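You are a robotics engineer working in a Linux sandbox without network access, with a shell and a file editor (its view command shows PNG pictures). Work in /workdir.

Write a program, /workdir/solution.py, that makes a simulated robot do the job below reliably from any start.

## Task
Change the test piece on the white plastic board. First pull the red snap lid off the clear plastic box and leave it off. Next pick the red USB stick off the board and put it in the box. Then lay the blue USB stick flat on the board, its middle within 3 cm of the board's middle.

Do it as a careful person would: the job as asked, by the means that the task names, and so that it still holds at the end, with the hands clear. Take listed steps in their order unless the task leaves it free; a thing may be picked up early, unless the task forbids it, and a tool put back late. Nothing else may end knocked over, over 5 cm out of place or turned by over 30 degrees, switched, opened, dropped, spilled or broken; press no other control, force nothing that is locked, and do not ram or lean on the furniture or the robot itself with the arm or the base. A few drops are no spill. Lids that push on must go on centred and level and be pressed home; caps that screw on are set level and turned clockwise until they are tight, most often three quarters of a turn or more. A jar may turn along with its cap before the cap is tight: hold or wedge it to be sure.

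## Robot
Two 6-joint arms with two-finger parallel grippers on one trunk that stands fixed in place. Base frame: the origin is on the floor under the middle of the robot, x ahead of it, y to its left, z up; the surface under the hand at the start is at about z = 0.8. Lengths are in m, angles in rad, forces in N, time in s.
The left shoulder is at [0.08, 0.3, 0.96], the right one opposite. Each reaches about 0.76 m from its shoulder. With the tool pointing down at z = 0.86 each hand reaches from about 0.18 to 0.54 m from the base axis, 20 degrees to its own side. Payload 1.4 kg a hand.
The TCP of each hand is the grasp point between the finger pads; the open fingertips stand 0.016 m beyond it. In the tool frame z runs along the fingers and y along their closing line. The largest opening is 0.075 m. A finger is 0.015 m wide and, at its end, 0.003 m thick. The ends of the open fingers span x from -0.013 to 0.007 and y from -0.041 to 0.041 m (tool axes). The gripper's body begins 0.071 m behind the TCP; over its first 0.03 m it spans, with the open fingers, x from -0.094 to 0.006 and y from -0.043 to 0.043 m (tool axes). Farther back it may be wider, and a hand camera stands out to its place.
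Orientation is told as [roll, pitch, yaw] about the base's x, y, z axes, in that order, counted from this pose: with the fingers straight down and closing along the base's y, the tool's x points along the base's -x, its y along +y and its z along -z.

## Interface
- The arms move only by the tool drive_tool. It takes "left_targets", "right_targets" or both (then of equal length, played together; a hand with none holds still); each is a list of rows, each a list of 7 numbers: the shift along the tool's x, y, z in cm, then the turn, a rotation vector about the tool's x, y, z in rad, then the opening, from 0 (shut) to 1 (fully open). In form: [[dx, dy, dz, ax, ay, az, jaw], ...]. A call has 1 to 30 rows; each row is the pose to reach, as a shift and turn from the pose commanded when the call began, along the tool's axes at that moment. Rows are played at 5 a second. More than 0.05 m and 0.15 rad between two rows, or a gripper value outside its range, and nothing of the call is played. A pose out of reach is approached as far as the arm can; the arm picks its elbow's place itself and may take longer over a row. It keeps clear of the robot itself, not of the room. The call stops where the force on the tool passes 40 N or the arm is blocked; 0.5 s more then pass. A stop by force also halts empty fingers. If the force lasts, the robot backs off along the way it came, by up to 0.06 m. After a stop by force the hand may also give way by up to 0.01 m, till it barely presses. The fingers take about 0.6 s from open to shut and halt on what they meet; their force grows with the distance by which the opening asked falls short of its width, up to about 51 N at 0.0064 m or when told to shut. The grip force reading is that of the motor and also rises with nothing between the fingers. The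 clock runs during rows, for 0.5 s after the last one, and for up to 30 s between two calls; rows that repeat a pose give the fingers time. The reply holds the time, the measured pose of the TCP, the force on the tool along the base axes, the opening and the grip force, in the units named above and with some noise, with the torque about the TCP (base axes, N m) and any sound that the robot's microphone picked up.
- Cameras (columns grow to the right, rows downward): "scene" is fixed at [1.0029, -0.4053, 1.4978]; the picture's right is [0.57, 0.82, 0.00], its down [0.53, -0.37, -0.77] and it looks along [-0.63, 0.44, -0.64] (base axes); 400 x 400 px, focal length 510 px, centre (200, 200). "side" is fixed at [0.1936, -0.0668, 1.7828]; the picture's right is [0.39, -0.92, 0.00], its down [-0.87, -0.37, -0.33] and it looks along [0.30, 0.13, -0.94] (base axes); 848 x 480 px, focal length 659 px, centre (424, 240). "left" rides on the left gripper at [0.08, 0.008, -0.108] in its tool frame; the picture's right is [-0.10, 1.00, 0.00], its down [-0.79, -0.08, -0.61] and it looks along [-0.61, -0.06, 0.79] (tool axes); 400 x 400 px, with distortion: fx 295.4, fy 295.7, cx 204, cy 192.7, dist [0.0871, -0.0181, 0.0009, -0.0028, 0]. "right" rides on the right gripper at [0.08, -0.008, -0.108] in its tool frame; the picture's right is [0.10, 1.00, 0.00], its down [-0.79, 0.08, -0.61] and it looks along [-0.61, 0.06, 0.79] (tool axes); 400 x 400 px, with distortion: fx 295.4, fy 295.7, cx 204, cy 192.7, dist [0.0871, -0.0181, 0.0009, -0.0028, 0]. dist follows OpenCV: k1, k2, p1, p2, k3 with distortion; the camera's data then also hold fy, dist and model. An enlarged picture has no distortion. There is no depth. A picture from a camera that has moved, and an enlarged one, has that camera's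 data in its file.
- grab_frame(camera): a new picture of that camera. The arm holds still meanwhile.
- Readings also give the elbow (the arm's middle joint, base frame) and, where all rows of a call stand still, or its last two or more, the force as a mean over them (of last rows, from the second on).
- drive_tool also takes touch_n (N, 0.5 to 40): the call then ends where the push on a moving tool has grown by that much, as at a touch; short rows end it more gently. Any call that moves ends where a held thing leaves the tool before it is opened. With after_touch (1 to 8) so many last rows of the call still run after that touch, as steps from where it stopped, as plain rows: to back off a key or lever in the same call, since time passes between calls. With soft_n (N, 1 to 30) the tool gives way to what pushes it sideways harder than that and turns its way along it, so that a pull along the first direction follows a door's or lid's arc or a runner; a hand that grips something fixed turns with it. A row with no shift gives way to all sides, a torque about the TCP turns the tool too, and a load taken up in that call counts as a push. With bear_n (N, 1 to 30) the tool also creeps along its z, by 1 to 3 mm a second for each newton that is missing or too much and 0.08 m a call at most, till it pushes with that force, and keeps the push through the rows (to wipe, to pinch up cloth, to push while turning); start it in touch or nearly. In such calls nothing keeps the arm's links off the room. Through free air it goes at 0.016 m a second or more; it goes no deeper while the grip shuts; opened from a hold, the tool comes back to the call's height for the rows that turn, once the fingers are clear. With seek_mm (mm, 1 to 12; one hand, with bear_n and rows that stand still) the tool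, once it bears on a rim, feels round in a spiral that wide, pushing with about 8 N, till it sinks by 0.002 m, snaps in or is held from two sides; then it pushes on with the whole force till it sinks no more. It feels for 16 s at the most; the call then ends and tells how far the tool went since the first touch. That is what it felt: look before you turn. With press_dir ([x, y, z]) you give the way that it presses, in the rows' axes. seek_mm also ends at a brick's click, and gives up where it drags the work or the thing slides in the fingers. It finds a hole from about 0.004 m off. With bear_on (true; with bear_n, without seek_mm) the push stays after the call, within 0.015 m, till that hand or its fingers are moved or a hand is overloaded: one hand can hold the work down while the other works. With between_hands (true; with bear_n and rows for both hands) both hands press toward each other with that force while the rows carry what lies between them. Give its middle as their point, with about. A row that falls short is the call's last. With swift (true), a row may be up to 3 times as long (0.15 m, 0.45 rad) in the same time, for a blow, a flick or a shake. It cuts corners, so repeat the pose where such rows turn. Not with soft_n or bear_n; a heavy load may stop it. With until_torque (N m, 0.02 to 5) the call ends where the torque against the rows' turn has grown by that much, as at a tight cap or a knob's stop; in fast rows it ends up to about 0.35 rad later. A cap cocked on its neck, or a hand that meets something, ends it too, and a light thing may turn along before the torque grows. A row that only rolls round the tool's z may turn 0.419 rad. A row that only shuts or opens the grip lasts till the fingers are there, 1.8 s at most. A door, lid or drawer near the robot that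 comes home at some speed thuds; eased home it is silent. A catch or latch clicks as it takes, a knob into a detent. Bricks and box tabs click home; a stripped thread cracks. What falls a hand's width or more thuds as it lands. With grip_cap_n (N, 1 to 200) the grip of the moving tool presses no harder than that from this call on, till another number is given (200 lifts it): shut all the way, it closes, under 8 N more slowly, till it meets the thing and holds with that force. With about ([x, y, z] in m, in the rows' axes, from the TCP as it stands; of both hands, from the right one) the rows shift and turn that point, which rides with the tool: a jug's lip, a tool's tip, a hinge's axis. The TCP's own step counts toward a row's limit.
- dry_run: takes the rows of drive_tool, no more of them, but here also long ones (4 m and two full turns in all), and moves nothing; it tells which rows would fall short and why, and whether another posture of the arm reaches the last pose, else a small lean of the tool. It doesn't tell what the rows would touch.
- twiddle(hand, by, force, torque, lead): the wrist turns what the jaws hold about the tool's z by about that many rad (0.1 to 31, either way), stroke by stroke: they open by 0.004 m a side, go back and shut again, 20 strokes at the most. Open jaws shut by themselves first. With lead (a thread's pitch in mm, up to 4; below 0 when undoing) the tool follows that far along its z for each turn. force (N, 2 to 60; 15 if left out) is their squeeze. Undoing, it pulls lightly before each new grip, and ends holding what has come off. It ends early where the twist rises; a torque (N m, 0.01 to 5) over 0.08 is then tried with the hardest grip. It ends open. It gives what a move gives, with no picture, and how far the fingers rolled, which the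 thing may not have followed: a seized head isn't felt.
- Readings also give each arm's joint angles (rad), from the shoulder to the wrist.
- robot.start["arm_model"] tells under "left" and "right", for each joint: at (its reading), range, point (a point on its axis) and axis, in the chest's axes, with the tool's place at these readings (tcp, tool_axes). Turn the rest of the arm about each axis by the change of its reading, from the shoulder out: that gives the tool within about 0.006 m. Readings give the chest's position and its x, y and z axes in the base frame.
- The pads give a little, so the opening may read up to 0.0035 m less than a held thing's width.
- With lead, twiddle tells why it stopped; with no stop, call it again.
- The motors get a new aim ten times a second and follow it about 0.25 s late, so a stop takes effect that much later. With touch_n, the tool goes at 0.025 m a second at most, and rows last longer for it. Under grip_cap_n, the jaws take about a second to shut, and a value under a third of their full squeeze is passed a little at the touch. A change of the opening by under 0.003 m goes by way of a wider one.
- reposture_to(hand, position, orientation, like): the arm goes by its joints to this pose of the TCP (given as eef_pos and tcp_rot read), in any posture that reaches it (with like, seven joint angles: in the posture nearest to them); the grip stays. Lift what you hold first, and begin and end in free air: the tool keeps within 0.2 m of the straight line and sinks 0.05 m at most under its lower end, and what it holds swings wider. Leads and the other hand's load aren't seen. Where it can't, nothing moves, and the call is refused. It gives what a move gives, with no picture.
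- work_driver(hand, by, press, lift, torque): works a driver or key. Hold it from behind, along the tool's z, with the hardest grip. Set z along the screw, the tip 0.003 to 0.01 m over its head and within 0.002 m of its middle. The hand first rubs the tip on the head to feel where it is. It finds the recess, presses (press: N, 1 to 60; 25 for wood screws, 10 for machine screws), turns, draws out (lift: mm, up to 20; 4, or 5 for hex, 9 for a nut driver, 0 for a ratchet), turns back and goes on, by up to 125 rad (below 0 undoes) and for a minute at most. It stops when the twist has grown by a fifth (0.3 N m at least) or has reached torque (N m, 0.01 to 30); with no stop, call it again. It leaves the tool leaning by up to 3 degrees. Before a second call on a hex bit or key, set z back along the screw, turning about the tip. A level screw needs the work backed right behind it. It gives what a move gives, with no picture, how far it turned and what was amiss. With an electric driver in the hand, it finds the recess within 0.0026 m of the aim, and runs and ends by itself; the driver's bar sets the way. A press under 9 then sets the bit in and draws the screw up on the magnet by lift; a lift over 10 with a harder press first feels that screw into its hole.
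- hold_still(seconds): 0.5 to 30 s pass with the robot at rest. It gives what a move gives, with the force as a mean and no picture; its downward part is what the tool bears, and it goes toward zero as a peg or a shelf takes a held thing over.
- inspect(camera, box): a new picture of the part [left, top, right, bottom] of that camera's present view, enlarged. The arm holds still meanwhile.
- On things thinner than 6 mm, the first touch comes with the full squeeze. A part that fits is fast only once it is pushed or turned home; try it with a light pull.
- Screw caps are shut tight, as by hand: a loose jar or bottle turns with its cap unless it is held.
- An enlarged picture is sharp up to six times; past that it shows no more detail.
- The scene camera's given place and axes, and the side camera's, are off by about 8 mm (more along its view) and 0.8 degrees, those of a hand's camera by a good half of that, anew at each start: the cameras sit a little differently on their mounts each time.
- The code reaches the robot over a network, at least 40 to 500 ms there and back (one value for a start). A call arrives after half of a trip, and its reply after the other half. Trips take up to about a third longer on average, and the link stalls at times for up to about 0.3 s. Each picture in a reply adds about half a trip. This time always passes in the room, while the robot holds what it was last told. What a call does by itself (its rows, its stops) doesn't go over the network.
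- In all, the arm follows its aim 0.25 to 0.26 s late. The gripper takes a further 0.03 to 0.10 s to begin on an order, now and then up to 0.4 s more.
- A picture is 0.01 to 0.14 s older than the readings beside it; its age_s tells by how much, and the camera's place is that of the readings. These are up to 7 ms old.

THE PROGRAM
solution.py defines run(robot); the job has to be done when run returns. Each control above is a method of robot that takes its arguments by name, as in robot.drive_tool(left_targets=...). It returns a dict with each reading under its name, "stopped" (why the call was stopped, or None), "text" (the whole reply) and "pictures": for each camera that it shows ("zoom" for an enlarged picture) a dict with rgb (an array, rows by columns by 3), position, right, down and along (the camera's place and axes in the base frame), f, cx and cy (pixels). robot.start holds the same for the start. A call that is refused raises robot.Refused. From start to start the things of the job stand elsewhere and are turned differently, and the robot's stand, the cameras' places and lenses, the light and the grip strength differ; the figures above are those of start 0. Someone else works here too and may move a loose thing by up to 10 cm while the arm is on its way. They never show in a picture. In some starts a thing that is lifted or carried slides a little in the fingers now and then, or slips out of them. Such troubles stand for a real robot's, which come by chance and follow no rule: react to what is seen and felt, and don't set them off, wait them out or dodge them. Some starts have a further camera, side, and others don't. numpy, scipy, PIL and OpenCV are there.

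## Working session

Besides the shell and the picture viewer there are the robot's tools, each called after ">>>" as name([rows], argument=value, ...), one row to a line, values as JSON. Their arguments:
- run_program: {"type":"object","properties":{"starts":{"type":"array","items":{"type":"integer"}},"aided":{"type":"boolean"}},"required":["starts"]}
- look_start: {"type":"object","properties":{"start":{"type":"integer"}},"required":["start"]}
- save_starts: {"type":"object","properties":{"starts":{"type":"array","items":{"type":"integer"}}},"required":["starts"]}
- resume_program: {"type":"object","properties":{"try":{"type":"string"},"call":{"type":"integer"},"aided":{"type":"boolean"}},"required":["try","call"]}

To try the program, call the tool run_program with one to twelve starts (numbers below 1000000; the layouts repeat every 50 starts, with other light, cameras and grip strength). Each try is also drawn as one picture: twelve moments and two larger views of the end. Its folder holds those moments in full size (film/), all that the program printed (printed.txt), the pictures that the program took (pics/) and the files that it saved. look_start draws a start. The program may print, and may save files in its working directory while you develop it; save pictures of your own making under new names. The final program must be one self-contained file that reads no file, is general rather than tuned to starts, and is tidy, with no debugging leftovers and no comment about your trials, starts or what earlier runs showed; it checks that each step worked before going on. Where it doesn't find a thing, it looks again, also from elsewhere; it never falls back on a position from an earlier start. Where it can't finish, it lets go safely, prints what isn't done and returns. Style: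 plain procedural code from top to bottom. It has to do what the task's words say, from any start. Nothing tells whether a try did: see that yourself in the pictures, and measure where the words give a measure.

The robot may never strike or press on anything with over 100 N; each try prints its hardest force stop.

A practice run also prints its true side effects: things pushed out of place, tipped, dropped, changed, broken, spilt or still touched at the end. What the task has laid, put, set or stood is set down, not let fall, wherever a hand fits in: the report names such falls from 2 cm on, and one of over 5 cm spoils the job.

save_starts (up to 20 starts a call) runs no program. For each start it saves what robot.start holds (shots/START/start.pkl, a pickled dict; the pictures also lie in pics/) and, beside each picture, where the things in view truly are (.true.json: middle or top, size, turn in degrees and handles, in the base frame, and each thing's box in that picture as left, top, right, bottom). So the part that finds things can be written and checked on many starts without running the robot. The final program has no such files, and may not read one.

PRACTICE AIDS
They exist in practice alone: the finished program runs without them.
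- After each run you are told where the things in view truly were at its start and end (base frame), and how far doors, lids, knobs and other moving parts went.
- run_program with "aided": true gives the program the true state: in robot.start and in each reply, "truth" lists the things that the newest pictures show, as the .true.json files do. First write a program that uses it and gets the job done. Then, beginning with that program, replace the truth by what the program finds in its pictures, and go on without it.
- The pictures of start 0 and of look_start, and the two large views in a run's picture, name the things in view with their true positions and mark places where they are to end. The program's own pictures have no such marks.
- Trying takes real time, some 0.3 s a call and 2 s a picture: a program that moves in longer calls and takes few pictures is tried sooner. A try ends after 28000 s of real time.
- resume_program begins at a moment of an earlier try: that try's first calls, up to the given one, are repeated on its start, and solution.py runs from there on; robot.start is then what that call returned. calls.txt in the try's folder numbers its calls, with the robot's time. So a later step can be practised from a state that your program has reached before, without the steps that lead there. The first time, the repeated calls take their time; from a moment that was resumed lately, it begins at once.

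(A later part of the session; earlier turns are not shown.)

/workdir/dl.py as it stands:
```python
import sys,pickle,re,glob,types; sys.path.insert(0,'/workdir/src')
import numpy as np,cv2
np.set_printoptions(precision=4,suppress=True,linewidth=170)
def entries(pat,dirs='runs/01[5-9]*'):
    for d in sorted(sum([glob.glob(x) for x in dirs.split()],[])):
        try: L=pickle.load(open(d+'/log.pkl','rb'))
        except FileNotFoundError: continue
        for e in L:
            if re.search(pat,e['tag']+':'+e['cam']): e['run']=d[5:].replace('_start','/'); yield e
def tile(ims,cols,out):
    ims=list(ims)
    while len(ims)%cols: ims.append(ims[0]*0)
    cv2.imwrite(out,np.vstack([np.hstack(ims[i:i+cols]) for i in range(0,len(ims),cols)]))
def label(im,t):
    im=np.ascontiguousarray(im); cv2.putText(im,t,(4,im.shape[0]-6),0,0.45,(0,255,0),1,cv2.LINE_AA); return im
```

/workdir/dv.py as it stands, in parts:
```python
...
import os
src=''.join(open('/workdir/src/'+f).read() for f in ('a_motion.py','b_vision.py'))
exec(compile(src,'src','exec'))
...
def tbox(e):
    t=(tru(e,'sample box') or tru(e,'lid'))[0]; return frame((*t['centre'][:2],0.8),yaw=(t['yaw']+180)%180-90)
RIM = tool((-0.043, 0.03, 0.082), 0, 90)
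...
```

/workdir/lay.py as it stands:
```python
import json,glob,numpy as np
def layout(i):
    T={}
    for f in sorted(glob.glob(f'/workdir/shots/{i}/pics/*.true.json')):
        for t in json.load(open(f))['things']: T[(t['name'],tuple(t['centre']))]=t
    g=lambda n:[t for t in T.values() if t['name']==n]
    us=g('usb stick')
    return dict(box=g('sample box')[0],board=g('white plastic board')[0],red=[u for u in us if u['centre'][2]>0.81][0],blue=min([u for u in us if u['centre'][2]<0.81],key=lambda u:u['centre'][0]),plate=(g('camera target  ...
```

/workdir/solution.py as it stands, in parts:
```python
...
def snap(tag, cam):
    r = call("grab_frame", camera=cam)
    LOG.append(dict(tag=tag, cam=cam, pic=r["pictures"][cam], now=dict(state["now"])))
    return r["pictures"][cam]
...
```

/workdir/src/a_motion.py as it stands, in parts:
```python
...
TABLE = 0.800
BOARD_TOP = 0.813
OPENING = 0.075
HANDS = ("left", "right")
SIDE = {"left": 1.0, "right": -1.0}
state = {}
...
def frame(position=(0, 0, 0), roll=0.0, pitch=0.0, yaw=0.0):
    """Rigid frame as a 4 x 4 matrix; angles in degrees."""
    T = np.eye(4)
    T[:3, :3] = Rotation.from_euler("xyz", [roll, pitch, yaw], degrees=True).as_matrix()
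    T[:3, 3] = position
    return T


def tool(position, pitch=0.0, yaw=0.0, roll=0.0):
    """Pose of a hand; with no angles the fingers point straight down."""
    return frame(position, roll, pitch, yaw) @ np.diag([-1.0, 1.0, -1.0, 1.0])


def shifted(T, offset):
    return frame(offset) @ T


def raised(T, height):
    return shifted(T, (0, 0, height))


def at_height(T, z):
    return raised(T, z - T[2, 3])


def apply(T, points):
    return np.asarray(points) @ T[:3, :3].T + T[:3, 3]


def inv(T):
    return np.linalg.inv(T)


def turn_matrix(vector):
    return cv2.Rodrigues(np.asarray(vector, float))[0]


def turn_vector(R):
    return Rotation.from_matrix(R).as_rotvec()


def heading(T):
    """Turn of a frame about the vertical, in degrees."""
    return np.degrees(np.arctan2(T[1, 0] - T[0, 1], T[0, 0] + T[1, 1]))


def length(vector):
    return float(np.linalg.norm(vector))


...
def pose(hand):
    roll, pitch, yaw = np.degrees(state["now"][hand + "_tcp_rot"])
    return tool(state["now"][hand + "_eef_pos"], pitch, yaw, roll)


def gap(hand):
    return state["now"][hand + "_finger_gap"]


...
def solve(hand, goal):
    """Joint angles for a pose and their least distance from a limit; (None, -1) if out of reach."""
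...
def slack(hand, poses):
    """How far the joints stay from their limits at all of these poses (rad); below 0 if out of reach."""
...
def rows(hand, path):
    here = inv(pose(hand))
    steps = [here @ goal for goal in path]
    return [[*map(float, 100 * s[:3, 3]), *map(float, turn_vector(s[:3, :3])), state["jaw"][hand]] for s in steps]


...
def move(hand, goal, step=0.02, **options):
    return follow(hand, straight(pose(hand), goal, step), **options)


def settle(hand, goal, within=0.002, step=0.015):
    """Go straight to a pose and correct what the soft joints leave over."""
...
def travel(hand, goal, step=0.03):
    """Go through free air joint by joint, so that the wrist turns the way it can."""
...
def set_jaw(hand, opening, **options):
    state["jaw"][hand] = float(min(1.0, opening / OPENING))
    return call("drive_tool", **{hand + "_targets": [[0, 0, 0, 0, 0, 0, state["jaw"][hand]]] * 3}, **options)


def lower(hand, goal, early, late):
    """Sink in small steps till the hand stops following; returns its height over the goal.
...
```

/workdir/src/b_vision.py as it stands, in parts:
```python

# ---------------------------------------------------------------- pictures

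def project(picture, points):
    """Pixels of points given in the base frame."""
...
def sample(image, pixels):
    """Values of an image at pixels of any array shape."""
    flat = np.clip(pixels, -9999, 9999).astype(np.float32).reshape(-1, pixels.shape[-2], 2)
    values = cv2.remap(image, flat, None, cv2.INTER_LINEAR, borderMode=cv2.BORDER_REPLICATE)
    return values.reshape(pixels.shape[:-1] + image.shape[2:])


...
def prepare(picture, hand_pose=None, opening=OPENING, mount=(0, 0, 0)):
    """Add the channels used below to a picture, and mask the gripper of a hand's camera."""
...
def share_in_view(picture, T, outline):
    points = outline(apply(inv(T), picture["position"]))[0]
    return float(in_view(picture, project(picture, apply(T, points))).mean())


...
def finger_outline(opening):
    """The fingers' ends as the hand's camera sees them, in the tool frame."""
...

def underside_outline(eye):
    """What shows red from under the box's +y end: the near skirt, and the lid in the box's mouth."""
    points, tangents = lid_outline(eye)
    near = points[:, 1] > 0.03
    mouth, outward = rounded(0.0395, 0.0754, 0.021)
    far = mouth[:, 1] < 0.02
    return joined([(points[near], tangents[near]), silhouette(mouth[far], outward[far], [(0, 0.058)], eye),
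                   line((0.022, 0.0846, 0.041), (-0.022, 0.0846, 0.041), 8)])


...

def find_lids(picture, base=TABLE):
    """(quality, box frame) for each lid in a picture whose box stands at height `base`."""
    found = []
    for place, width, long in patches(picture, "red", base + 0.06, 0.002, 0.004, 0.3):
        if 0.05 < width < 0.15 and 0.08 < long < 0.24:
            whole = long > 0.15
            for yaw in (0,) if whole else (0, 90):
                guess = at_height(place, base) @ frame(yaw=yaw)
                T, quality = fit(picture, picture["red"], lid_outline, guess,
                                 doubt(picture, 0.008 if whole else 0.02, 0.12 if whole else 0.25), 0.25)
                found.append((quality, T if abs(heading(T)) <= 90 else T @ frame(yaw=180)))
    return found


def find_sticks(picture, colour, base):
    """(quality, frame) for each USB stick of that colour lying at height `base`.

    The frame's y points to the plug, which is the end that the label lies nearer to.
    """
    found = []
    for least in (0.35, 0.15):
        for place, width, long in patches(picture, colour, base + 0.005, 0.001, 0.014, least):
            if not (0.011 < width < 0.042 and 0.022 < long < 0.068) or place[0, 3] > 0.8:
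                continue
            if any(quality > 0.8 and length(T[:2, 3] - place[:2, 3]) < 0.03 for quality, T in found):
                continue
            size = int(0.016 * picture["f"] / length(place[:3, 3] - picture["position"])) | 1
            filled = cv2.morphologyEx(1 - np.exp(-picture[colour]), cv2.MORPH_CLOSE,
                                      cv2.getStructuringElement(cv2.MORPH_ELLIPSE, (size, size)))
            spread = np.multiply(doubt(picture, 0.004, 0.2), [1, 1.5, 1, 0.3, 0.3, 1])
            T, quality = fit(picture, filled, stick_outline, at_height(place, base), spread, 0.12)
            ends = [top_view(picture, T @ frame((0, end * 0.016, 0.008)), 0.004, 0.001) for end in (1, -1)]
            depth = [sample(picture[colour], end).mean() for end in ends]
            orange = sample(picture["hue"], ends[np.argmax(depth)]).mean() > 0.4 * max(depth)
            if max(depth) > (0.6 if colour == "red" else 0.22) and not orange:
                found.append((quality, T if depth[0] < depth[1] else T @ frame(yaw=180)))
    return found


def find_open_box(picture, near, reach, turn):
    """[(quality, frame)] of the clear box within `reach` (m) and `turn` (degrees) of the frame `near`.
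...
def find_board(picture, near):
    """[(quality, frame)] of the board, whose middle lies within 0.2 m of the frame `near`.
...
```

View /workdir/v/a.png

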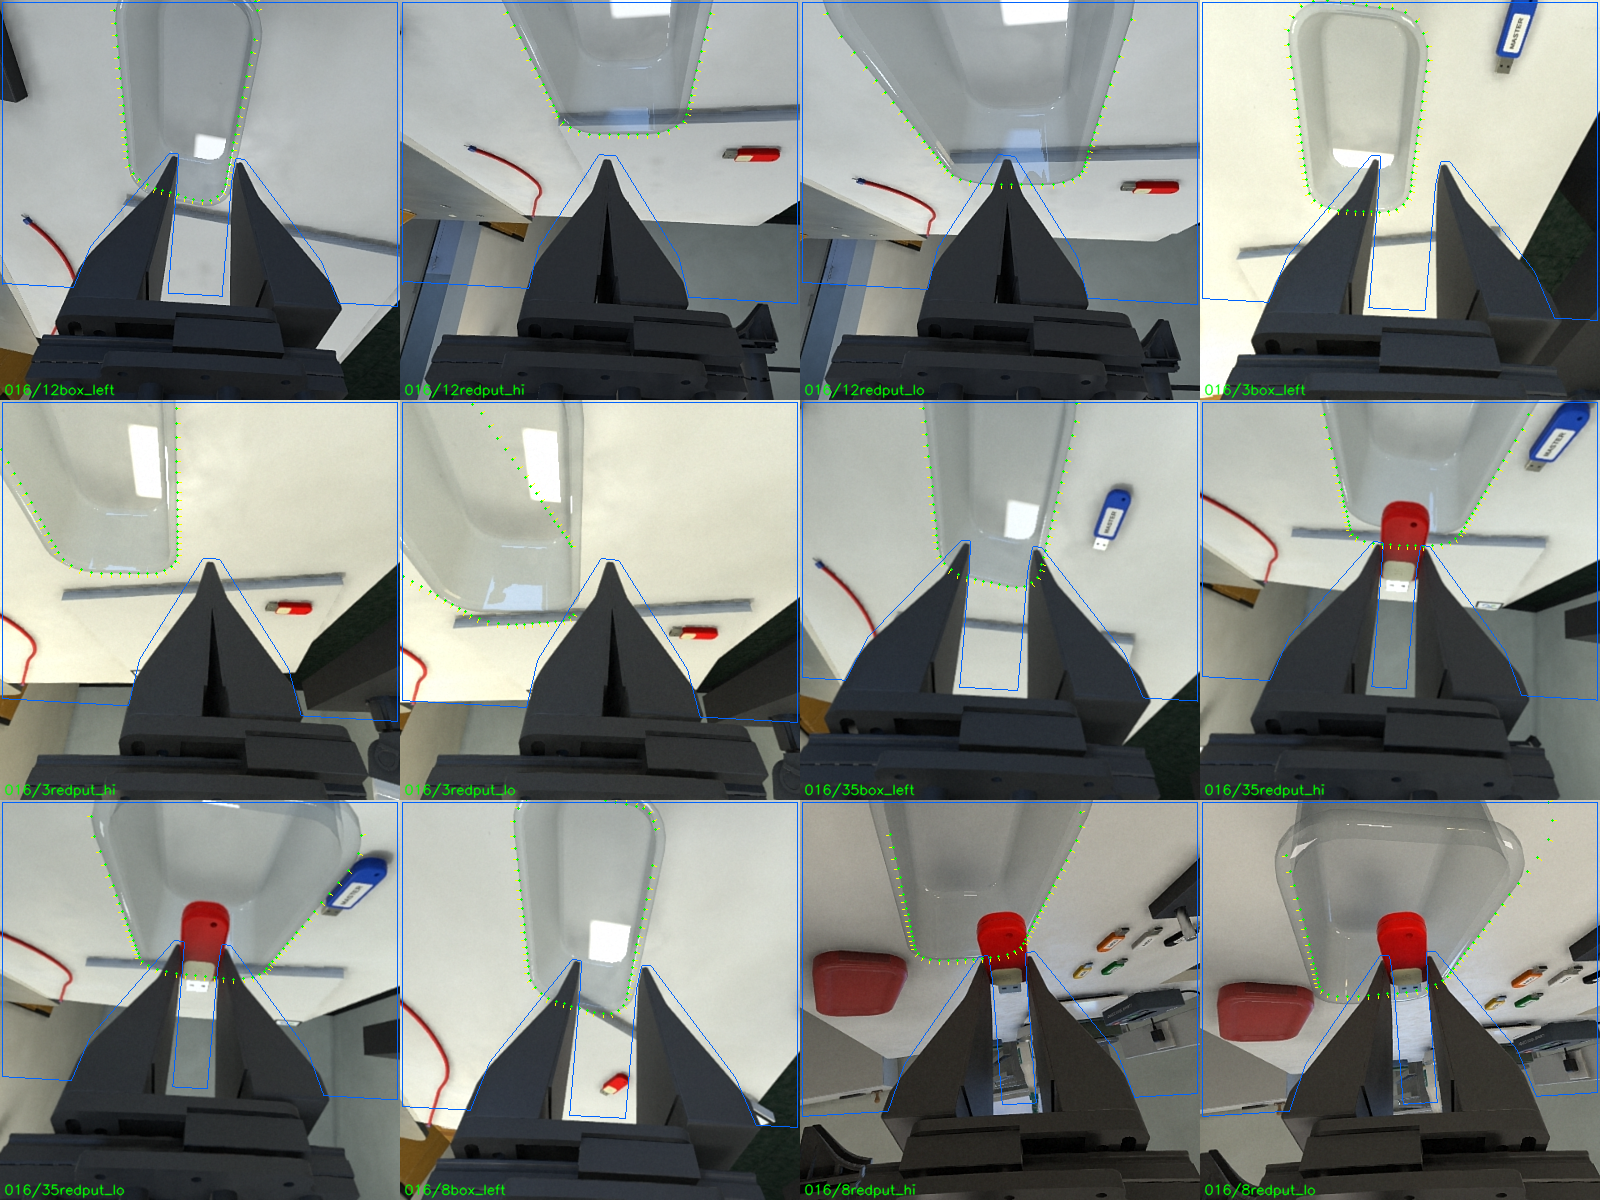

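```bash
cd /workdir && sed -i '/print("  lower"/d' src/a_motion.py && python - <<'E'
s=open('src/b_vision.py').read()
s=s.replace('''                found.append((quality, T if depth[0] < depth[1] else T @ frame(yaw=180)))''','''                quality *= min(1.0, share_in_view(picture, T, stick_outline) / 0.8)
                found.append((quality, T if depth[0] < depth[1] else T @ frame(yaw=180)))''')
s=s.replace('''def find_lids(picture, base=TABLE):
    """(quality, box frame) for each lid in a picture whose box stands at height `base`."""''','''def find_lids(picture):
    """(quality, box frame) for each closed box in a picture."""''').replace('"red", base + 0.06, 0.002','"red", TABLE + 0.06, 0.002').replace("guess = at_height(place, base) @ frame(yaw=yaw)","guess = at_height(place, TABLE) @ frame(yaw=yaw)")
s=s.replace('''                found.append((quality, T if abs(heading(T)) <= 90 else T @ frame(yaw=180)))''','''                quality *= min(1.0, share_in_view(picture, T, lid_outline) / 0.4)
                found.append((quality, T if abs(heading(T)) <= 90 else T @ frame(yaw=180)))''')
open('src/b_vision.py','w').write(s)
E
cat > src/c_task.py <<'E'


# ---------------------------------------------------------------- poses

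# Grips, in the frame of the box. RIM pinches the lid's raised rim and WALL the open box's wall,
# both with the right hand; UNDERSIDE takes the narrow foot of the box with the left.
RIM = tool((-0.043, 0.03, 0.082), yaw=90)
WALL = frame((-0.040, 0.0, 0.060), pitch=-4) @ tool((0, 0, 0), yaw=90)
UNDERSIDE = tool((0, 0.030, 0.005), -125, -90) @ frame((0.007, 0, -0.016))
# Where the box is held, tilted, while the lid is pulled off.
BETWEEN_HANDS = frame((0.38, -0.05, 0.99), roll=50) @ frame(-RIM[:3, 3])
PARK = {hand: tool((0.27, 0.55 * SIDE[hand], 0.99), -5) for hand in HANDS}
LOOKOUTS = [(hand, tool((x, y * SIDE[hand], 1.03), pitch, yaw * SIDE[hand]))
            for x, y, pitch, yaw in ((0.30, 0.18, 0, -10), (0.40, 0.36, 10, -80), (0.36, 0.38, 0, 10), (0.42, 0.14, -15, -20))
            for hand in HANDS]


def leaned(hand, goal, axis=None, pivot=None):
    """The pose, leaned outward about a point as far as the arm needs to reach it."""
    pivot = goal[:3, 3] if pivot is None else pivot
    if axis is None:
        out = pivot[:2] - (0.06, 0.3 * SIDE[hand])
        axis = np.array([out[1], -out[0], 0]) / length(out)
    for angle in np.radians(np.arange(0, 46, 3)):
        lean = np.eye(4)
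        lean[:3, :3] = turn_matrix(angle * axis)
        T = frame(pivot) @ lean @ frame(-pivot) @ goal
        if solve(hand, T)[1] > 0.04:
            return T
    return goal


def level(T, z=TABLE):
    return frame((*T[:2, 3], z), yaw=heading(T))


def apart(A, B):
    return length(A[:2, 3] - B[:2, 3])


def holds(hand):
    return state["jaw"][hand] == 0 and gap(hand) > 0.003


def rise(hand, z=0.94):
    """Go straight up out of the clutter, then on to height z."""
    if pose(hand)[2, 3] < 0.885:
        move(hand, leaned(hand, at_height(pose(hand), 0.895)), 0.012)
    if pose(hand)[2, 3] < z - 0.01:
        move(hand, leaned(hand, at_height(pose(hand), z)))


def park(hand):
    if length(pose(hand)[:3, 3] - PARK[hand][:3, 3]) > 0.04:
        rise(hand)
        travel(hand, PARK[hand])


def set_down(hand, goal, opening):
    """Lower what the hand holds till it stands, let go and rise; tells whether it was held to the end."""
    settle(hand, raised(goal, 0.03))
    if holds(hand):
        lower(hand, goal, 0.008, 0.03)
    held = holds(hand)
    set_jaw(hand, opening)
    move(hand, raised(pose(hand), 0.035), 0.012)
    rise(hand)
    return held


def best(hand, options):
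    """(score, pose) of the best of these (cost, pose) options that the hand reaches; (-inf, None) if none."""
    top = (-np.inf, None)
    for cost, T in sorted(options, key=lambda option: option[0]):
        if 0.3 - cost <= top[0]:
            break
        spare = min(0.3, slack(hand, [T, raised(T, 0.05)]))
        if spare > 0.05 and spare - cost > top[0]:
            top = (spare - cost, T)
    return top


def outside_box(box, points):
    """Level distance of points from the box's wall at its mouth; below 0 inside."""
    beyond = np.abs(apply(inv(box), points)[..., :2]) - (0.019, 0.055)
    return np.linalg.norm(np.maximum(beyond, 0), axis=-1) + np.minimum(beyond.max(-1), 0) - 0.022


def scrape(goal, opening, box):
    """How far the gripper would cut into the wall of the open box at this pose."""
    points = [(x, side * (opening / 2 + 0.003 + 0.28 * back), 0.016 - back)
              for back in np.arange(0, 0.1, 0.0125) for x in (0.006, -0.007 - back) for side in (-1, 1)]
    points = apply(goal, points + [(x, y, -0.09) for x in (0.04, 0.07, 0.1) for y in (-0.025, 0.025)])
    points = points[points[:, 2] < box[2, 3] + 0.063]
    distance = outside_box(box, points)
    if outside_box(box, goal[:3, 3]) > 0:
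        return max(0.0, 0.008 - distance.min())
    return max(0.0, distance[distance < 0.03].max() + 0.002)


def grasps(stick):
    """Ways to take a stick by the sides of its body."""
    options = []
    for pitch in (-22, -10, -34, -46):
        for yaw in (0, 180):
            T = stick @ tool((0, 0, 0.017), pitch, yaw + 90)
            options.append((abs(pitch + 22) / 100 + 15 * scrape(T, 0.04, state["box"]), T))
    return options


def drops(box):
    """Ways to reach down to the bottom of the box."""
    options = []
    for pitch in (-22, -34):
        for yaw in (0, 12, -12, 25, -25, 45, -45, 70, -70, 90):
            for end in (1, -1):
                for back in (0, 0.02):
                    T = box @ tool((0, -end * back, 0.02), pitch, end * 90 + yaw)
                    options.append((abs(pitch + 22) / 100 + abs(yaw) / 200 + back + 15 * scrape(T, 0.029, box), T))
    return options


def lays(spot):
    """Ways to lay a stick on a spot."""
    options = []
    for pitch in (-22, -34, -46):
        for yaw in range(-90, 91, 30):
            T = tool(spot[:3, 3] + (0, 0, 0.017), pitch, yaw)
            options.append((abs(pitch + 22) / 100 + 15 * scrape(T, 0.029, state["box"]), T))
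    return options


# ---------------------------------------------------------------- looking

def take_in(camera, picture):
    """Prepare a picture. Where a hand's camera really sits is learnt from how it sees the empty fingers."""
    if camera not in HANDS:
        return prepare(picture)
    mounts = state["mounts"][camera]
    if len(mounts) < 5 and not holds(camera):
        plain = prepare(picture)
        T, quality = fit(plain, -plain["light"], lambda eye: finger_outline(gap(camera)), pose(camera),
                         [0.004] * 3 + [0] * 3, 0.4)
        if quality > 0.9:
            mounts.append(-(inv(pose(camera)) @ T)[:3, 3])
    return prepare(picture, pose(camera), gap(camera), np.median(mounts, 0) if mounts else np.zeros(3))


def look(camera):
    return take_in(camera, call("grab_frame", camera=camera)["pictures"][camera])


def survey():
    """Pictures of the fixed cameras, with the arms out of the way."""
    for hand in HANDS:
        park(hand)
    return [look(camera) for camera in ("side", "scene") if camera in state["robot"].start["pictures"]]


def strongest(found, least):
    quality, thing = max(found, key=lambda hit: hit[0], default=(0.0, None))
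    return thing if quality >= least else None


def search(find, pictures):
    """The best hit of `find` in these pictures; while there is no clear one, the hands look from elsewhere."""
    found = [hit for picture in pictures for hit in find(picture)]
    for hand, lookout in LOOKOUTS:
        if strongest(found, 0.7) is not None:
            break
        travel(hand, leaned(hand, lookout))
        found += find(look(hand))
        park(hand)
    return strongest(found, 0.4)


def off_board(place):
    """Distance of a place from the board's edge; below 0 on the board."""
    return np.abs((inv(state["board"]) @ place)[:2, 3]).max() - 0.165


def ground(place):
    return BOARD_TOP if off_board(place) < 0 else TABLE


def sticks(picture, colour):
    """Sticks of a colour, each at the height of what it lies on."""
    found = []
    for base in (TABLE, BOARD_TOP):
        found += [(quality, T) for quality, T in find_sticks(picture, colour, base)
                  if ground(T) == base or abs(off_board(T)) < 0.02]
    return found


def clutter(pictures, place, half_width, half_length):
    """Share of a patch of the table that isn't seen to be bare, by the picture that shows it best."""
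    x, y = np.meshgrid(np.arange(-half_width, half_width, 0.004), np.arange(-half_length, half_length, 0.004))
    shares = []
    for picture in pictures:
        pixels = project(picture, apply(place, np.dstack([x, y, 0 * x])))
        light, red, blue, clear = (sample(picture[channel], pixels) for channel in ("light", "red", "blue", "clear"))
        shares.append(1 - np.mean((clear > 0.99) & (light > -0.55) & (red < 0.2) & (blue < 0.2)))
    return min(shares)


def approach(hand, thing, find, plan, heights):
    """Bring the hand to the last of these heights over its goal at a thing, looking at each height.

    plan(thing) gives the goal. Where the thing is no longer in its place, the hand backs off and
    looks anew. Returns the thing and the goal, or None.
    """
    for _ in range(4):
        goal = plan(thing)
        if goal is None:
            break
        vantage = shifted(goal, thing[:3, 3] - apply(goal, (-0.025, 0, 0.19)))
        travel(hand, leaned(hand, vantage, pivot=thing[:3, 3]))
        thing = strongest([(quality - apart(T, thing), T) for quality, T in find(look(hand), thing)], 0.45)
        goal = None if thing is None else plan(thing)
        if goal is None:
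            break
        if length(turn_vector(goal[:3, :3].T @ vantage[:3, :3])) > 0.6 or apart(goal, vantage) > 0.15:
            continue
        for height in heights:
            settle(hand, leaned(hand, raised(goal, height)))
            seen = strongest([hit for hit in find(look(hand), thing) if apart(hit[1], thing) < 0.03], 0.5)
            if seen is None:
                break
            change = min((T @ inv(thing) for T in (seen, seen @ frame(yaw=180))), key=lambda T: abs(heading(T)))
            if abs(heading(change)) > 20:
                break
            thing, goal = seen, change @ goal
        else:
            settle(hand, leaned(hand, raised(goal, heights[-1])))
            return thing, goal
        rise(hand)
    return None


# ---------------------------------------------------------------- the lid

def reach_over(box, grip):
    """The right hand's pose for a grip on the box's near side, leaned across the box if it stands far off."""
    return raised(leaned("right", raised(box @ grip, 0.025), -box[:3, 1]), -0.025)


def pinches_rim():
    return holds("right") and 0.006 < gap("right") < 0.016


def grips_underside():
    return holds("left") and gap("left") > 0.066


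def lift_closed_box():
    """Pinch the lid's rim and hold the box up, tilted, in front of the left hand."""
    pictures = survey()
    box = search(find_lids, pictures)
    if box is None:
        return
    set_jaw("right", 0.04)
    pictures.append(look("right"))
    reached = approach("right", level(box), lambda picture, near: find_lids(picture),
                       lambda box: reach_over(box, RIM), (0.06, 0.025))
    if reached is None:
        return
    box, goal = reached
    if "home" not in state:
        state.update(home=level(box), box=level(box), table=pictures)
    if lower("right", goal, 0.008, 0.025) < 0.018:
        set_jaw("right", 0)
    if pinches_rim():
        move("right", leaned("right", shifted(pose("right"), (-0.01, 0, 0.05))), 0.012)
    if pinches_rim():
        travel("right", BETWEEN_HANDS @ RIM, 0.018)
        settle("right", BETWEEN_HANDS @ RIM)
    else:
        set_jaw("right", 0.04)


def see_underside(box, shift, turn):
    """Where the held box is according to the left hand's camera; None if it doesn't show."""
    picture = look("left")
    T, quality = fit(picture, picture["red"], underside_outline, box, [shift] * 3 + [turn] * 3, 0.12)
    return T if quality > 0.7 else None


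def grip_underside():
    """Slide the left hand's open fingers along both sides of the box's foot, which they barely span, and shut."""
    box = pose("right") @ inv(RIM)
    set_jaw("left", OPENING)
    travel("left", box @ frame((0, 0.12, 0)) @ UNDERSIDE)
    for step, away in enumerate((0.075, 0.042, 0.042, 0.042, 0.042, 0.042)):
        box = see_underside(box, *((0.012, 0.07) if step == 0 else (0.005, 0.04)))
        if box is None or not pinches_rim():
            return
        goal = box @ frame((0, away, 0)) @ UNDERSIDE
        miss = inv(goal) @ pose("left")
        if abs(miss[1, 3]) < 0.001 and length(miss[:3, 3]) < 0.0025 and length(turn_vector(miss[:3, :3])) < 0.03:
            break
        move("left", goal, 0.012)
    for _ in range(3):
        move("left", box @ UNDERSIDE, 0.006)
        seen = see_underside(box, 0.004, 0.04)
        box = box if seen is None else seen
        if length((inv(box @ UNDERSIDE) @ pose("left"))[:3, 3]) < 0.004:
            break
    set_jaw("left", 0)


def withdraw_left():
    """Open the left hand and draw it out from under the box."""
    box = pose("left") @ inv(UNDERSIDE)
    set_jaw("left", OPENING)
    if apart(box, BETWEEN_HANDS) < 0.1:
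        move("left", box @ frame((0, 0.03, -0.012)) @ UNDERSIDE, 0.008)
        move("left", box @ frame((0, 0.12, -0.015)) @ UNDERSIDE)


def pinch_held_rim():
    """Take the lid's rim anew while the left hand holds the box."""
    box = pose("left") @ state["in left"]
    set_jaw("right", 0.04)
    for height in (0.05, 0.025, 0.0):
        settle("right", box @ frame((0, 0, height)) @ RIM)
        picture = look("right")
        T, quality = fit(picture, picture["red"], lid_outline, box, [0.006] * 3 + [0.05] * 3, 0.25)
        box = T if quality > 0.7 else box
    move("right", box @ frame((0, 0, -0.004)) @ RIM, 0.006)
    set_jaw("right", 0)


def pull_lid():
    """Draw the hands apart; tells whether the lid came off."""
    up = (pose("right") @ inv(RIM))[:3, 2]
    begin = pose("right")[:3, 3] - pose("left")[:3, 3]
    for _ in range(9):
        reply = call("drive_tool", right_targets=rows("right", [shifted(pose("right"), 0.006 * up)]),
                     left_targets=rows("left", [shifted(pose("left"), -0.006 * up)]))
        both = pinches_rim() and grips_underside()
        if "pop" in reply["text"] or both and (pose("right")[:3, 3] - pose("left")[:3, 3] - begin) @ up > 0.045:
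            move("right", shifted(pose("right"), 0.03 * up))
            return True
        if reply["stopped"] or not both:
            break
    return False


def open_box():
    """Get the lid into the right hand and the box into the left."""
    for _ in range(6):
        if not holds("right"):
            if grips_underside():
                pinch_held_rim()
            else:
                lift_closed_box()
        if pinches_rim() and not grips_underside():
            grip_underside()
            state["in left"] = inv(pose("left")) @ pose("right") @ inv(RIM)
        if pinches_rim() and grips_underside() and pull_lid():
            return True
        if not grips_underside():
            withdraw_left()
        elif not pinches_rim():
            set_jaw("right", 0.04)
    return False


def lay_lid_aside():
    """Set the lid down on a bare part of the table, to the right of the box's place."""
    home = state["home"]
    options = []
    for x in np.arange(0.32, 0.53, 0.02):
        for y in np.arange(-0.56, -0.2, 0.02):
            spot = frame((x, y, TABLE), yaw=-20)
            if outside_box(home, spot[:3, 3]) > 0.13:
                cost = 30 * clutter(state["table"], spot, 0.085, 0.12) + length((x - 0.4, y - home[1, 3] + 0.26))
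                options.append((cost, raised(spot, -0.043) @ RIM))
    goal = best("right", options)[1]
    if goal is not None:
        travel("right", leaned("right", at_height(goal, 0.93)), 0.02)
        set_down("right", goal, 0.04)


def pinches_wall():
    return holds("right") and gap("right") < 0.014


def hand_over_box():
    """Pass the open box from the left hand to the right, which takes it by the wall."""
    box = pose("left") @ state["in left"]
    for depth in (0.0, 0.008, 0.016):
        set_jaw("right", 0.05)
        if not grips_underside():
            break
        (move if depth else travel)("right", box @ frame((0, 0, 0.07)) @ WALL)
        settle("right", box @ frame((0, 0, 0.035)) @ WALL)
        move("right", box @ frame((0, 0, -depth)) @ WALL, 0.008)
        set_jaw("right", 0)
        if pinches_wall():
            break
    if pinches_wall() or not grips_underside():
        withdraw_left()
        travel("left", PARK["left"])


def stand_box(grip):
    """Stand the box that the right hand holds in its old place, a little clear of a stick beside it."""
    home = state["home"]
    blue = strongest([hit for picture in state["table"] for hit in sticks(picture, "blue")], 0.5)
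    room = 0.025 if blue is None else 0.095 + (inv(home) @ blue)[0, 3]
    home = home @ frame((np.clip(room, -0.02 if home[0, 3] > 0.52 else 0.0, 0.025), 0, 0))
    goal = reach_over(home, grip)
    travel("right", leaned("right", raised(goal, 0.065), -home[:3, 1]), 0.02)
    set_down("right", goal, 0.03)
    state["box"] = home


def boxes(picture):
    """The open box, near where it was last seen or else anywhere round there."""
    found = find_open_box(picture, state["box"], 0.13, 30)
    return found if strongest(found, 0.8) is not None else find_open_box(picture, state["box"], 0.22, 90)


def take_lid_off():
    if not open_box():
        return False
    if holds("right"):
        lay_lid_aside()
    hand_over_box()
    if pinches_wall():
        stand_box(WALL)
    return not holds("left") and not holds("right") and search(boxes, survey()) is not None


# ---------------------------------------------------------------- the sticks

def pick(hand, colour, stick):
    """Take a stick and lift it; returns where this hand found it, or None."""
    set_jaw(hand, 0.04)
    reached = approach(hand, level(stick, ground(stick)), lambda picture, near: sticks(picture, colour),
                       lambda stick: best(hand, grasps(stick))[1], (0.07, 0.025))
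    if reached is None:
        return None
    stick, goal = reached
    lower(hand, goal, 0.008, 0.03)
    set_jaw(hand, 0)
    if not holds(hand) or gap(hand) > 0.026:
        set_jaw(hand, 0.04)
    rise(hand, 0.91)
    return stick if holds(hand) else None


def lay(hand, spot):
    goal = best(hand, lays(spot))[1]
    if goal is None:
        return False
    travel(hand, leaned(hand, at_height(goal, 0.91)))
    return set_down(hand, goal, 0.029)


def put_in_box(hand):
    reached = approach(hand, state["box"], lambda picture, near: find_open_box(picture, near, 0.12, 30),
                       lambda box: best(hand, drops(box))[1] if holds(hand) else None, (0.075,))
    return reached is not None and set_down(hand, reached[1], 0.029)


def relay_spot(pictures):
    """A bare, flat spot that both hands reach."""
    options = []
    for x in np.arange(0.30, 0.47, 0.02):
        for y in np.arange(-0.14, 0.17, 0.02):
            spot = frame((x, y, ground(frame((x, y, 0)))))
            tight = max(0, 0.05 - abs(off_board(spot))) + max(0, 0.07 - outside_box(state["box"], spot[:3, 3]))
            options.append((10 * tight + 10 * clutter(pictures, spot, 0.055, 0.045) + length((x - 0.34, y)), spot))
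    for _, spot in sorted(options, key=lambda option: option[0]):
        if all(slack(hand, [spot @ tool((0, 0, 0.05), -22)]) > 0.1 for hand in HANDS):
            return spot
    return frame((0.34, 0.0, TABLE))


def carry(colour, stick, goals, deliver, pictures):
    """Take a stick to its goal, or to where the other hand can take it on; tells whether it was set down at the goal."""
    picks = {hand: best(hand, grasps(stick))[0] for hand in HANDS}
    puts = {hand: best(hand, goals)[0] for hand in HANDS}
    hand = max(HANDS, key=lambda hand: min(picks[hand], puts[hand]))
    direct = min(picks[hand], puts[hand]) > min(max(picks.values()), max(puts.values())) - 0.3
    if not direct:
        hand = max(HANDS, key=picks.get)
    taken = pick(hand, colour, stick)
    if taken is None:
        state["missed"].append(stick)
        return False
    if direct and deliver(hand, taken):
        return True
    if holds(hand):
        spot = relay_spot(pictures)
        travel(hand, leaned(hand, tool((*spot[:2, 3], 0.91), -22)))
        set_down(hand, spot @ tool((0, 0, 0.017), -22), 0.029)
    return False


def search_stick(colour, pictures):
    """Places where the hand found nothing to take count for less."""
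    return search(lambda picture: [(quality - 0.15 * sum(apart(T, place) < 0.03 for place in state["missed"]), T)
                                   for quality, T in sticks(picture, colour)], pictures)


def search_pair(colour, find_goal, pictures):
    """A stick and its goal from one picture, so that the camera's own error drops out."""
    def find(picture):
        goals = find_goal(picture)
        return [(min(quality, 1.0) * min(certainty, 1.0) + 0.01 * certainty, (stick, goal))
                for quality, stick in sticks(picture, colour) for certainty, goal in goals]
    return search(find, pictures)


def put_red_in_box():
    state["missed"] = []
    for _ in range(8):
        pictures = survey()
        box, stick = search(boxes, pictures), search_stick("red", pictures)
        if box is None or stick is None:
            continue
        state["box"] = level(box)
        pair = search_pair("red", boxes, pictures) if outside_box(box, stick[:3, 3]) < 0.05 else None
        if pair is not None and outside_box(pair[1], pair[0][:3, 3]) < 0:
            return True
        carry("red", stick, drops(state["box"]), lambda hand, taken: put_in_box(hand), pictures)
    return False


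def boards(picture):
    return find_board(picture, state["board"])


def lay_blue_on_board():
    state["missed"] = []
    laid = False
    for attempt in range(9):
        pictures = survey()
        board, stick = search(boards, pictures), search_stick("blue", pictures)
        if board is None or stick is None:
            continue
        state["board"] = board
        pair = search_pair("blue", boards, pictures) if apart(stick, board) < 0.12 else None
        miss = None
        if pair is not None:
            miss = apply(pair[0], (0, 0.007, 0))[:2] - pair[1][:2, 3]
            if laid and length(miss) < (0.014 if attempt < 5 else 0.022):
                return True

        def deliver(hand, taken):
            if miss is None or apart(taken, stick) > 0.04:
                return lay(hand, board)
            return lay(hand, frame((*(taken[:2, 3] - miss), BOARD_TOP)))

        laid = carry("blue", stick, lays(board), deliver, pictures)
    return False


# ---------------------------------------------------------------- the job

def find_workplace():
    """Learn the hands' cameras and find the board, which is where the red stick lies."""
    for hand, lookout in LOOKOUTS:
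        if not state["mounts"][hand]:
            travel(hand, leaned(hand, lookout))
            look(hand)
            park(hand)
    pictures = survey()
    red = search(lambda picture: find_sticks(picture, "red", BOARD_TOP), pictures)
    state["board"] = None if red is None else search(lambda picture: find_board(picture, red), pictures)
    return state["board"] is not None


def let_go():
    """Set down whatever is still held and clear the hands."""
    if holds("left") and holds("right"):
        withdraw_left()
    for hand in HANDS:
        if holds(hand):
            if hand == "right" and pinches_rim():
                stand_box(RIM)
            else:
                lower(hand, at_height(pose(hand), TABLE + 0.06), 0.05, 0.05)
                set_jaw(hand, gap(hand) + 0.012)
        park(hand)


def run(robot):
    state.clear()
    state.update(robot=robot, now=dict(robot.start), jaw={hand: 1.0 for hand in HANDS},
                 mounts={hand: [] for hand in HANDS})
    steps = [(find_workplace, "find the board with the red stick"),
             (take_lid_off, "take the lid off the box"),
             (put_red_in_box, "put the red stick in the box"),
             (lay_blue_on_board, "lay the blue stick on the board")]
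    try:
        for hand in HANDS:
            take_in(hand, robot.start["pictures"][hand])
        while steps and steps[0][0]():
            steps.pop(0)
    except robot.Refused as refusal:
        print("A move was refused:", refusal)
    let_go()
    print("Not done: " + "; ".join(text for _, text in steps) if steps else "Done.")
E
cat > src/z_dev.py <<'E'


# ================================================================ development wrapper
import pickle, sys, traceback, time
np.set_printoptions(precision=3, suppress=True, linewidth=200)
LOG, TRACE, DEPTH = [], open("trace.txt", "w"), [0]
def short(v):
    if isinstance(v, np.ndarray) and v.shape == (4, 4):
        return f"<{v[0,3]:.3f} {v[1,3]:.3f} {v[2,3]:.3f} h{heading(v):.0f} t{np.degrees(np.arccos(min(1,abs(v[2,2])))):.0f}>"
    if isinstance(v, (list, tuple)):
        return "[" + " ".join(short(x) for x in v[:5]) + "]" if len(v) < 12 else "[..]"
    if isinstance(v, (float, np.floating)): return f"{v:.3f}"
    if isinstance(v, dict): return "pic"
    return "" if callable(v) else str(v)
def note(*a):
    print(f"{state['now']['time']:6.1f} " + " " * DEPTH[0] + " ".join(map(str, a)), file=TRACE, flush=True)
def traced(name, enter):
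    f = globals()[name]
    def g(*a, **k):
        if enter: note(">" + name, *map(short, a))
        DEPTH[0] += 1
        try: r = f(*a, **k)
        finally: DEPTH[0] -= 1
        if not enter or r is not None: note(name, *([] if enter else map(short, a)), "=", short(r))
        return r
    globals()[name] = g
for n in "find_workplace take_lid_off put_red_in_box lay_blue_on_board lift_closed_box grip_underside pinch_held_rim pull_lid lay_lid_aside hand_over_box stand_box pick lay put_in_box carry approach set_down let_go withdraw_left".split():
    if n in globals(): traced(n, True)
for n in "lower find_lids find_open_box find_board sticks relay_spot search".split():
    traced(n, False)
_see = see_underside
def see_underside(box, *a):
    T = _see(box, *a)
    D = None if T is None else inv(T) @ pose("left") @ inv(UNDERSIDE)
    note("underside", None if T is None else np.r_[D[:3, 3] * 1000, np.degrees(turn_vector(D[:3, :3]))].round(1), f"q={FIT[0]:.2f}")
    return T
FIT = [0]; _fit = fit
def fit(*a, **k):
    r = _fit(*a, **k); FIT[0] = r[1]; return r
_call = call; CALLS = [0]; LAST = {}
def call(name, **arguments):
    before = {h: (holds(h), state["jaw"][h]) for h in HANDS} if LAST else None
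    r = _call(name, **arguments); CALLS[0] += 1
    stack = [f.name for f in traceback.extract_stack() if f.name in globals() and f.name not in ("call", "look", "run", "g")]
    heard = [l for l in r["text"].split("\n") if l.startswith("heard")]
    if r.get("stopped") or heard: note("!!", CALLS[0], stack[-3:], str(r.get("stopped"))[:110], *heard); print(state["now"]["time"], stack[-2:], str(r.get("stopped"))[:30], *heard)
    for h in HANDS:
        if abs(gap(h) - LAST.get(h, 0.075)) > 0.0015:
            note("gap", h, gap(h), "call", CALLS[0], short(pose(h)), stack[-2:])
            if stack[-1] != "set_jaw" and LAST.get(h, 0) > 0.004 and gap(h) < 0.003: print(state["now"]["time"], "LOST", h, LAST[h], stack[-3:], short(pose(h)))
        LAST[h] = gap(h)
    if name == "grab_frame":
        cam = arguments["camera"]
        LOG.append(dict(tag=f"{len(LOG)}_" + "/".join(stack[-2:]), cam=cam, pic=r["pictures"][cam], now=dict(state["now"]), mounts={h: list(m) for h, m in state["mounts"].items()}))
        note("pic", len(LOG) - 1, cam, "call", CALLS[0], short(pose(cam)) if cam in HANDS else "",
             *[f"{t['name'][:3]}{t['centre']}{t['yaw']:.0f}".replace(" ", "") for t in r.get("truth", []) if t["name"] in ("lid", "sample box") or t["name"] == "usb stick" and t["centre"][0] < 0.6 and t["centre"][1] > -0.4])
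    return r
_run = run
class NoSide:
    def __init__(s, robot):
        s._r = robot; s.start = dict(robot.start); s.start["pictures"] = {k: v for k, v in robot.start["pictures"].items() if k != "side"}
    def __getattr__(s, k): return getattr(s._r, k)
def run(robot):
    try:
        _run(NoSide(robot) if NO_SIDE else robot)
    except Exception:
        print("CRASH", traceback.format_exc())
    print("time", state["now"]["time"], "calls", CALLS[0], "pics", len(LOG), {h: (1000 * np.median(m, 0)).round() for h, m in state["mounts"].items() if m})
    pickle.dump(LOG, open("log.pkl", "wb"))
NO_SIDE = False
E
cat > mk.sh <<'E'
#!/bin/bash
# mk.sh [final|noside]
cd /workdir/src
cat a_motion.py b_vision.py c_task.py > ../solution.py
[ "$1" != final ] && cat z_dev.py >> ../solution.py
[ "$1" = noside ] && echo "NO_SIDE = True" >> ../solution.py
cd /tmp && python -c "import ast;ast.parse(open('/workdir/solution.py').read())"
E
chmod +x mk.sh; ./mk.sh
sed -i "s/for f in ('a_motion.py','b_vision.py'))/for f in ('a_motion.py','b_vision.py','c_task.py'))/; /^RIM = /d" dv.py
cat > t.py <<'E'
from dv import *
import os
s=pickle.load(open('shots/0/start.pkl','rb'))
state.update(robot=types.SimpleNamespace(start=s),now=dict(s))
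print('right',solve('right',BETWEEN_HANDS@RIM), solve('right',BETWEEN_HANDS@WALL)[1], solve('right',BETWEEN_HANDS@frame((0,0,0.07))@WALL)[1],solve('right',BETWEEN_HANDS@frame((0,0,0.05))@RIM)[1])
for v,h in ((0.12,0),(0.075,0),(0.04,0),(0,0),(0,-0.02),(0.03,-0.03),(0.12,-0.035)):
    T=BETWEEN_HANDS@frame((0,v,h))@UNDERSIDE; print(v,h,solve('left',T),apply(T,(0.08,0,-0.108)))
for h,T in LOOKOUTS: print(h,solve(h,T)[1],solve(h,leaned(h,T))[1])
from lay import layout
L=layout(0); print(L['red'])
stick=frame(L['red']['centre'],yaw=L['red']['yaw']-90); state['box']=frame((0.55,-0.15,0.8))
print([(round(c,2),round(heading(T))) for c,T in grasps(stick)], [T[:3,1].round(2) for c,T in grasps(stick)][:2], stick[:3,1])
print(sorted([(round(c,2),round(np.degrees(np.arctan2(-T[0,1],T[1,1]))),round(1000*scrape(T,0.029,state['box']))) for c,T in drops(state['box'])])[::2])
bad=[]
for i in sorted(map(int,os.listdir('shots'))):
    s=pickle.load(open(f'shots/{i}/start.pkl','rb'))
    state.update(robot=types.SimpleNamespace(start=s),now=dict(s),jaw={h:1 for h in HANDS},mounts={h:[] for h in HANDS})
    for h in HANDS:
        take_in(h,s['pictures'][h])
        if not state['mounts'][h]: bad.append((i,h[0]))
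print(bad)
E
python t.py
```

```text
right (array([ 0.441 ,  0.1867,  0.    ,  1.7153,  0.7693,  0.8055, -0.9378]), 0.7665600463566932) 0.8158185808937461 0.6997495706310467 0.541092958967855
0.12 0 (array([ 0.1298,  0.2442,  0.    ,  1.7032,  0.7437,  0.2916, -1.1032]), 0.2566624587869894) [0.423  0.2284 0.9805]
0.075 0 (array([ 0.2072,  0.2497,  0.    ,  1.8693,  0.3668,  0.3324, -0.8877]), 0.2974934865237354) [0.423  0.1995 0.946 ]
0.04 0 (array([ 0.2658,  0.2898,  0.    ,  1.9561,  0.1197,  0.3709, -0.7596]), 0.335950003702172) [0.423  0.177  0.9192]
0 0 (array([ 0.3305,  0.3651,  0.    ,  2.0163, -0.1205,  0.4186, -0.6462]), 0.38366181088408835) [0.423  0.1513 0.8886]
0 -0.02 (array([ 0.2923,  0.3799,  0.    ,  2.0404, -0.1005,  0.3898, -0.7103]), 0.3548953435066906) [0.423  0.1666 0.8757]
0.03 -0.03 (array([ 0.2229,  0.3323,  0.    ,  1.9996,  0.1194,  0.3421, -0.8511]), 0.30722358944325323) [0.423  0.1935 0.8923]
0.12 -0.035 (array([ 0.0566,  0.3085,  0.    ,  1.6876,  0.9367,  0.2677, -1.3546]), 0.2328320991160175) [0.423  0.2552 0.958 ]
left 0.00688026539971287 0.058827546755177096
right 0.0069514761338267395 0.05886204185292798
left -1.0 0.0998879586602488
right -1.0 0.09972492145550627
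left -1.0 0.0817048783433858
right -1.0 0.08185636175275901
left 0.16503113707642347 0.16503113707642347
right 0.16525201319479121 0.16525201319479121
{'name': 'usb stick', 'centre': [0.494, 0.176, 0.817], 'size': [0.057, 0.02, 0.009], 'yaw': -175.0, 'tilt': 0, 'foot_top_z': [0.813, 0.821], 'box': [348, 206, 369, 241]}
[(0.0, -175), (0.0, 5), (0.12, -175), (0.12, 5), (0.12, -175), (0.12, 5), (0.24, -175), (0.24, 5)] [array([ 0.09, -1.  ,  0.  ]), array([-0.09,  1.  ,  0.  ])] [-0.9962 -0.0872 -0.    ]
[(0.0, -90, 0), (0.02, -90, 0), (np.float64(0.06), -102, 0), (np.float64(0.06), 78, 0), (np.float64(0.08), -102, 0), (np.float64(0.08), 78, 0), (0.12, -90, 0), (0.14, -90, 0), (np.float64(0.16), -115, 2), (np.float64(0.16), 65, 2), (np.float64(0.18), -115, 2), (np.float64(0.18), 65, 2), (np.float64(0.21), -102, 2), (np.float64(0.21), 78, 2), (np.float64(0.23), -102, 2), (np.float64(0.23), 78, 2), (np.float64(0.29), -135, 4), (np.float64(0.29), 45, 4), (np.float64(0.31), -135, 4), (np.float64(0.31), 45, 4), (np.float64(0.33), -115, 6), (np.float64(0.33), 65, 6), (np.float64(0.35), -115, 6), (np.float64(0.35), 65, 6), (np.float64(0.38), -160, 2), (np.float64(0.38), 20, 2), (np.float64(0.4), -160, 2), (np.float64(0.4), 20, 2), (0.45, 0, 0), (np.float64(0.46), -135, 8), (np.float64(0.46), 45, 8), (0.47, 0, 0), (np.float64(0.48), -135, 8), (np.float64(0.48), 45, 8), (np.float64(0.5), -160, 2), (np.float64(0.5), 20, 2), (np.float64(0.52), -160, 2), (np.float64(0.52), 20, 2), (0.57, 0, 0), (0.59, 0, 0)]
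[(2, 'r'), (6, 'r'), (9, 'r'), (10, 'r'), (13, 'r'), (22, 'r'), (26, 'r'), (35, 'l'), (40, 'r'), (52, 'r'), (56, 'r'), (59, 'l'), (59, 'r'), (202, 'r'), (2006, 'r'), (99909, 'r'), (456713, 'r')]
```

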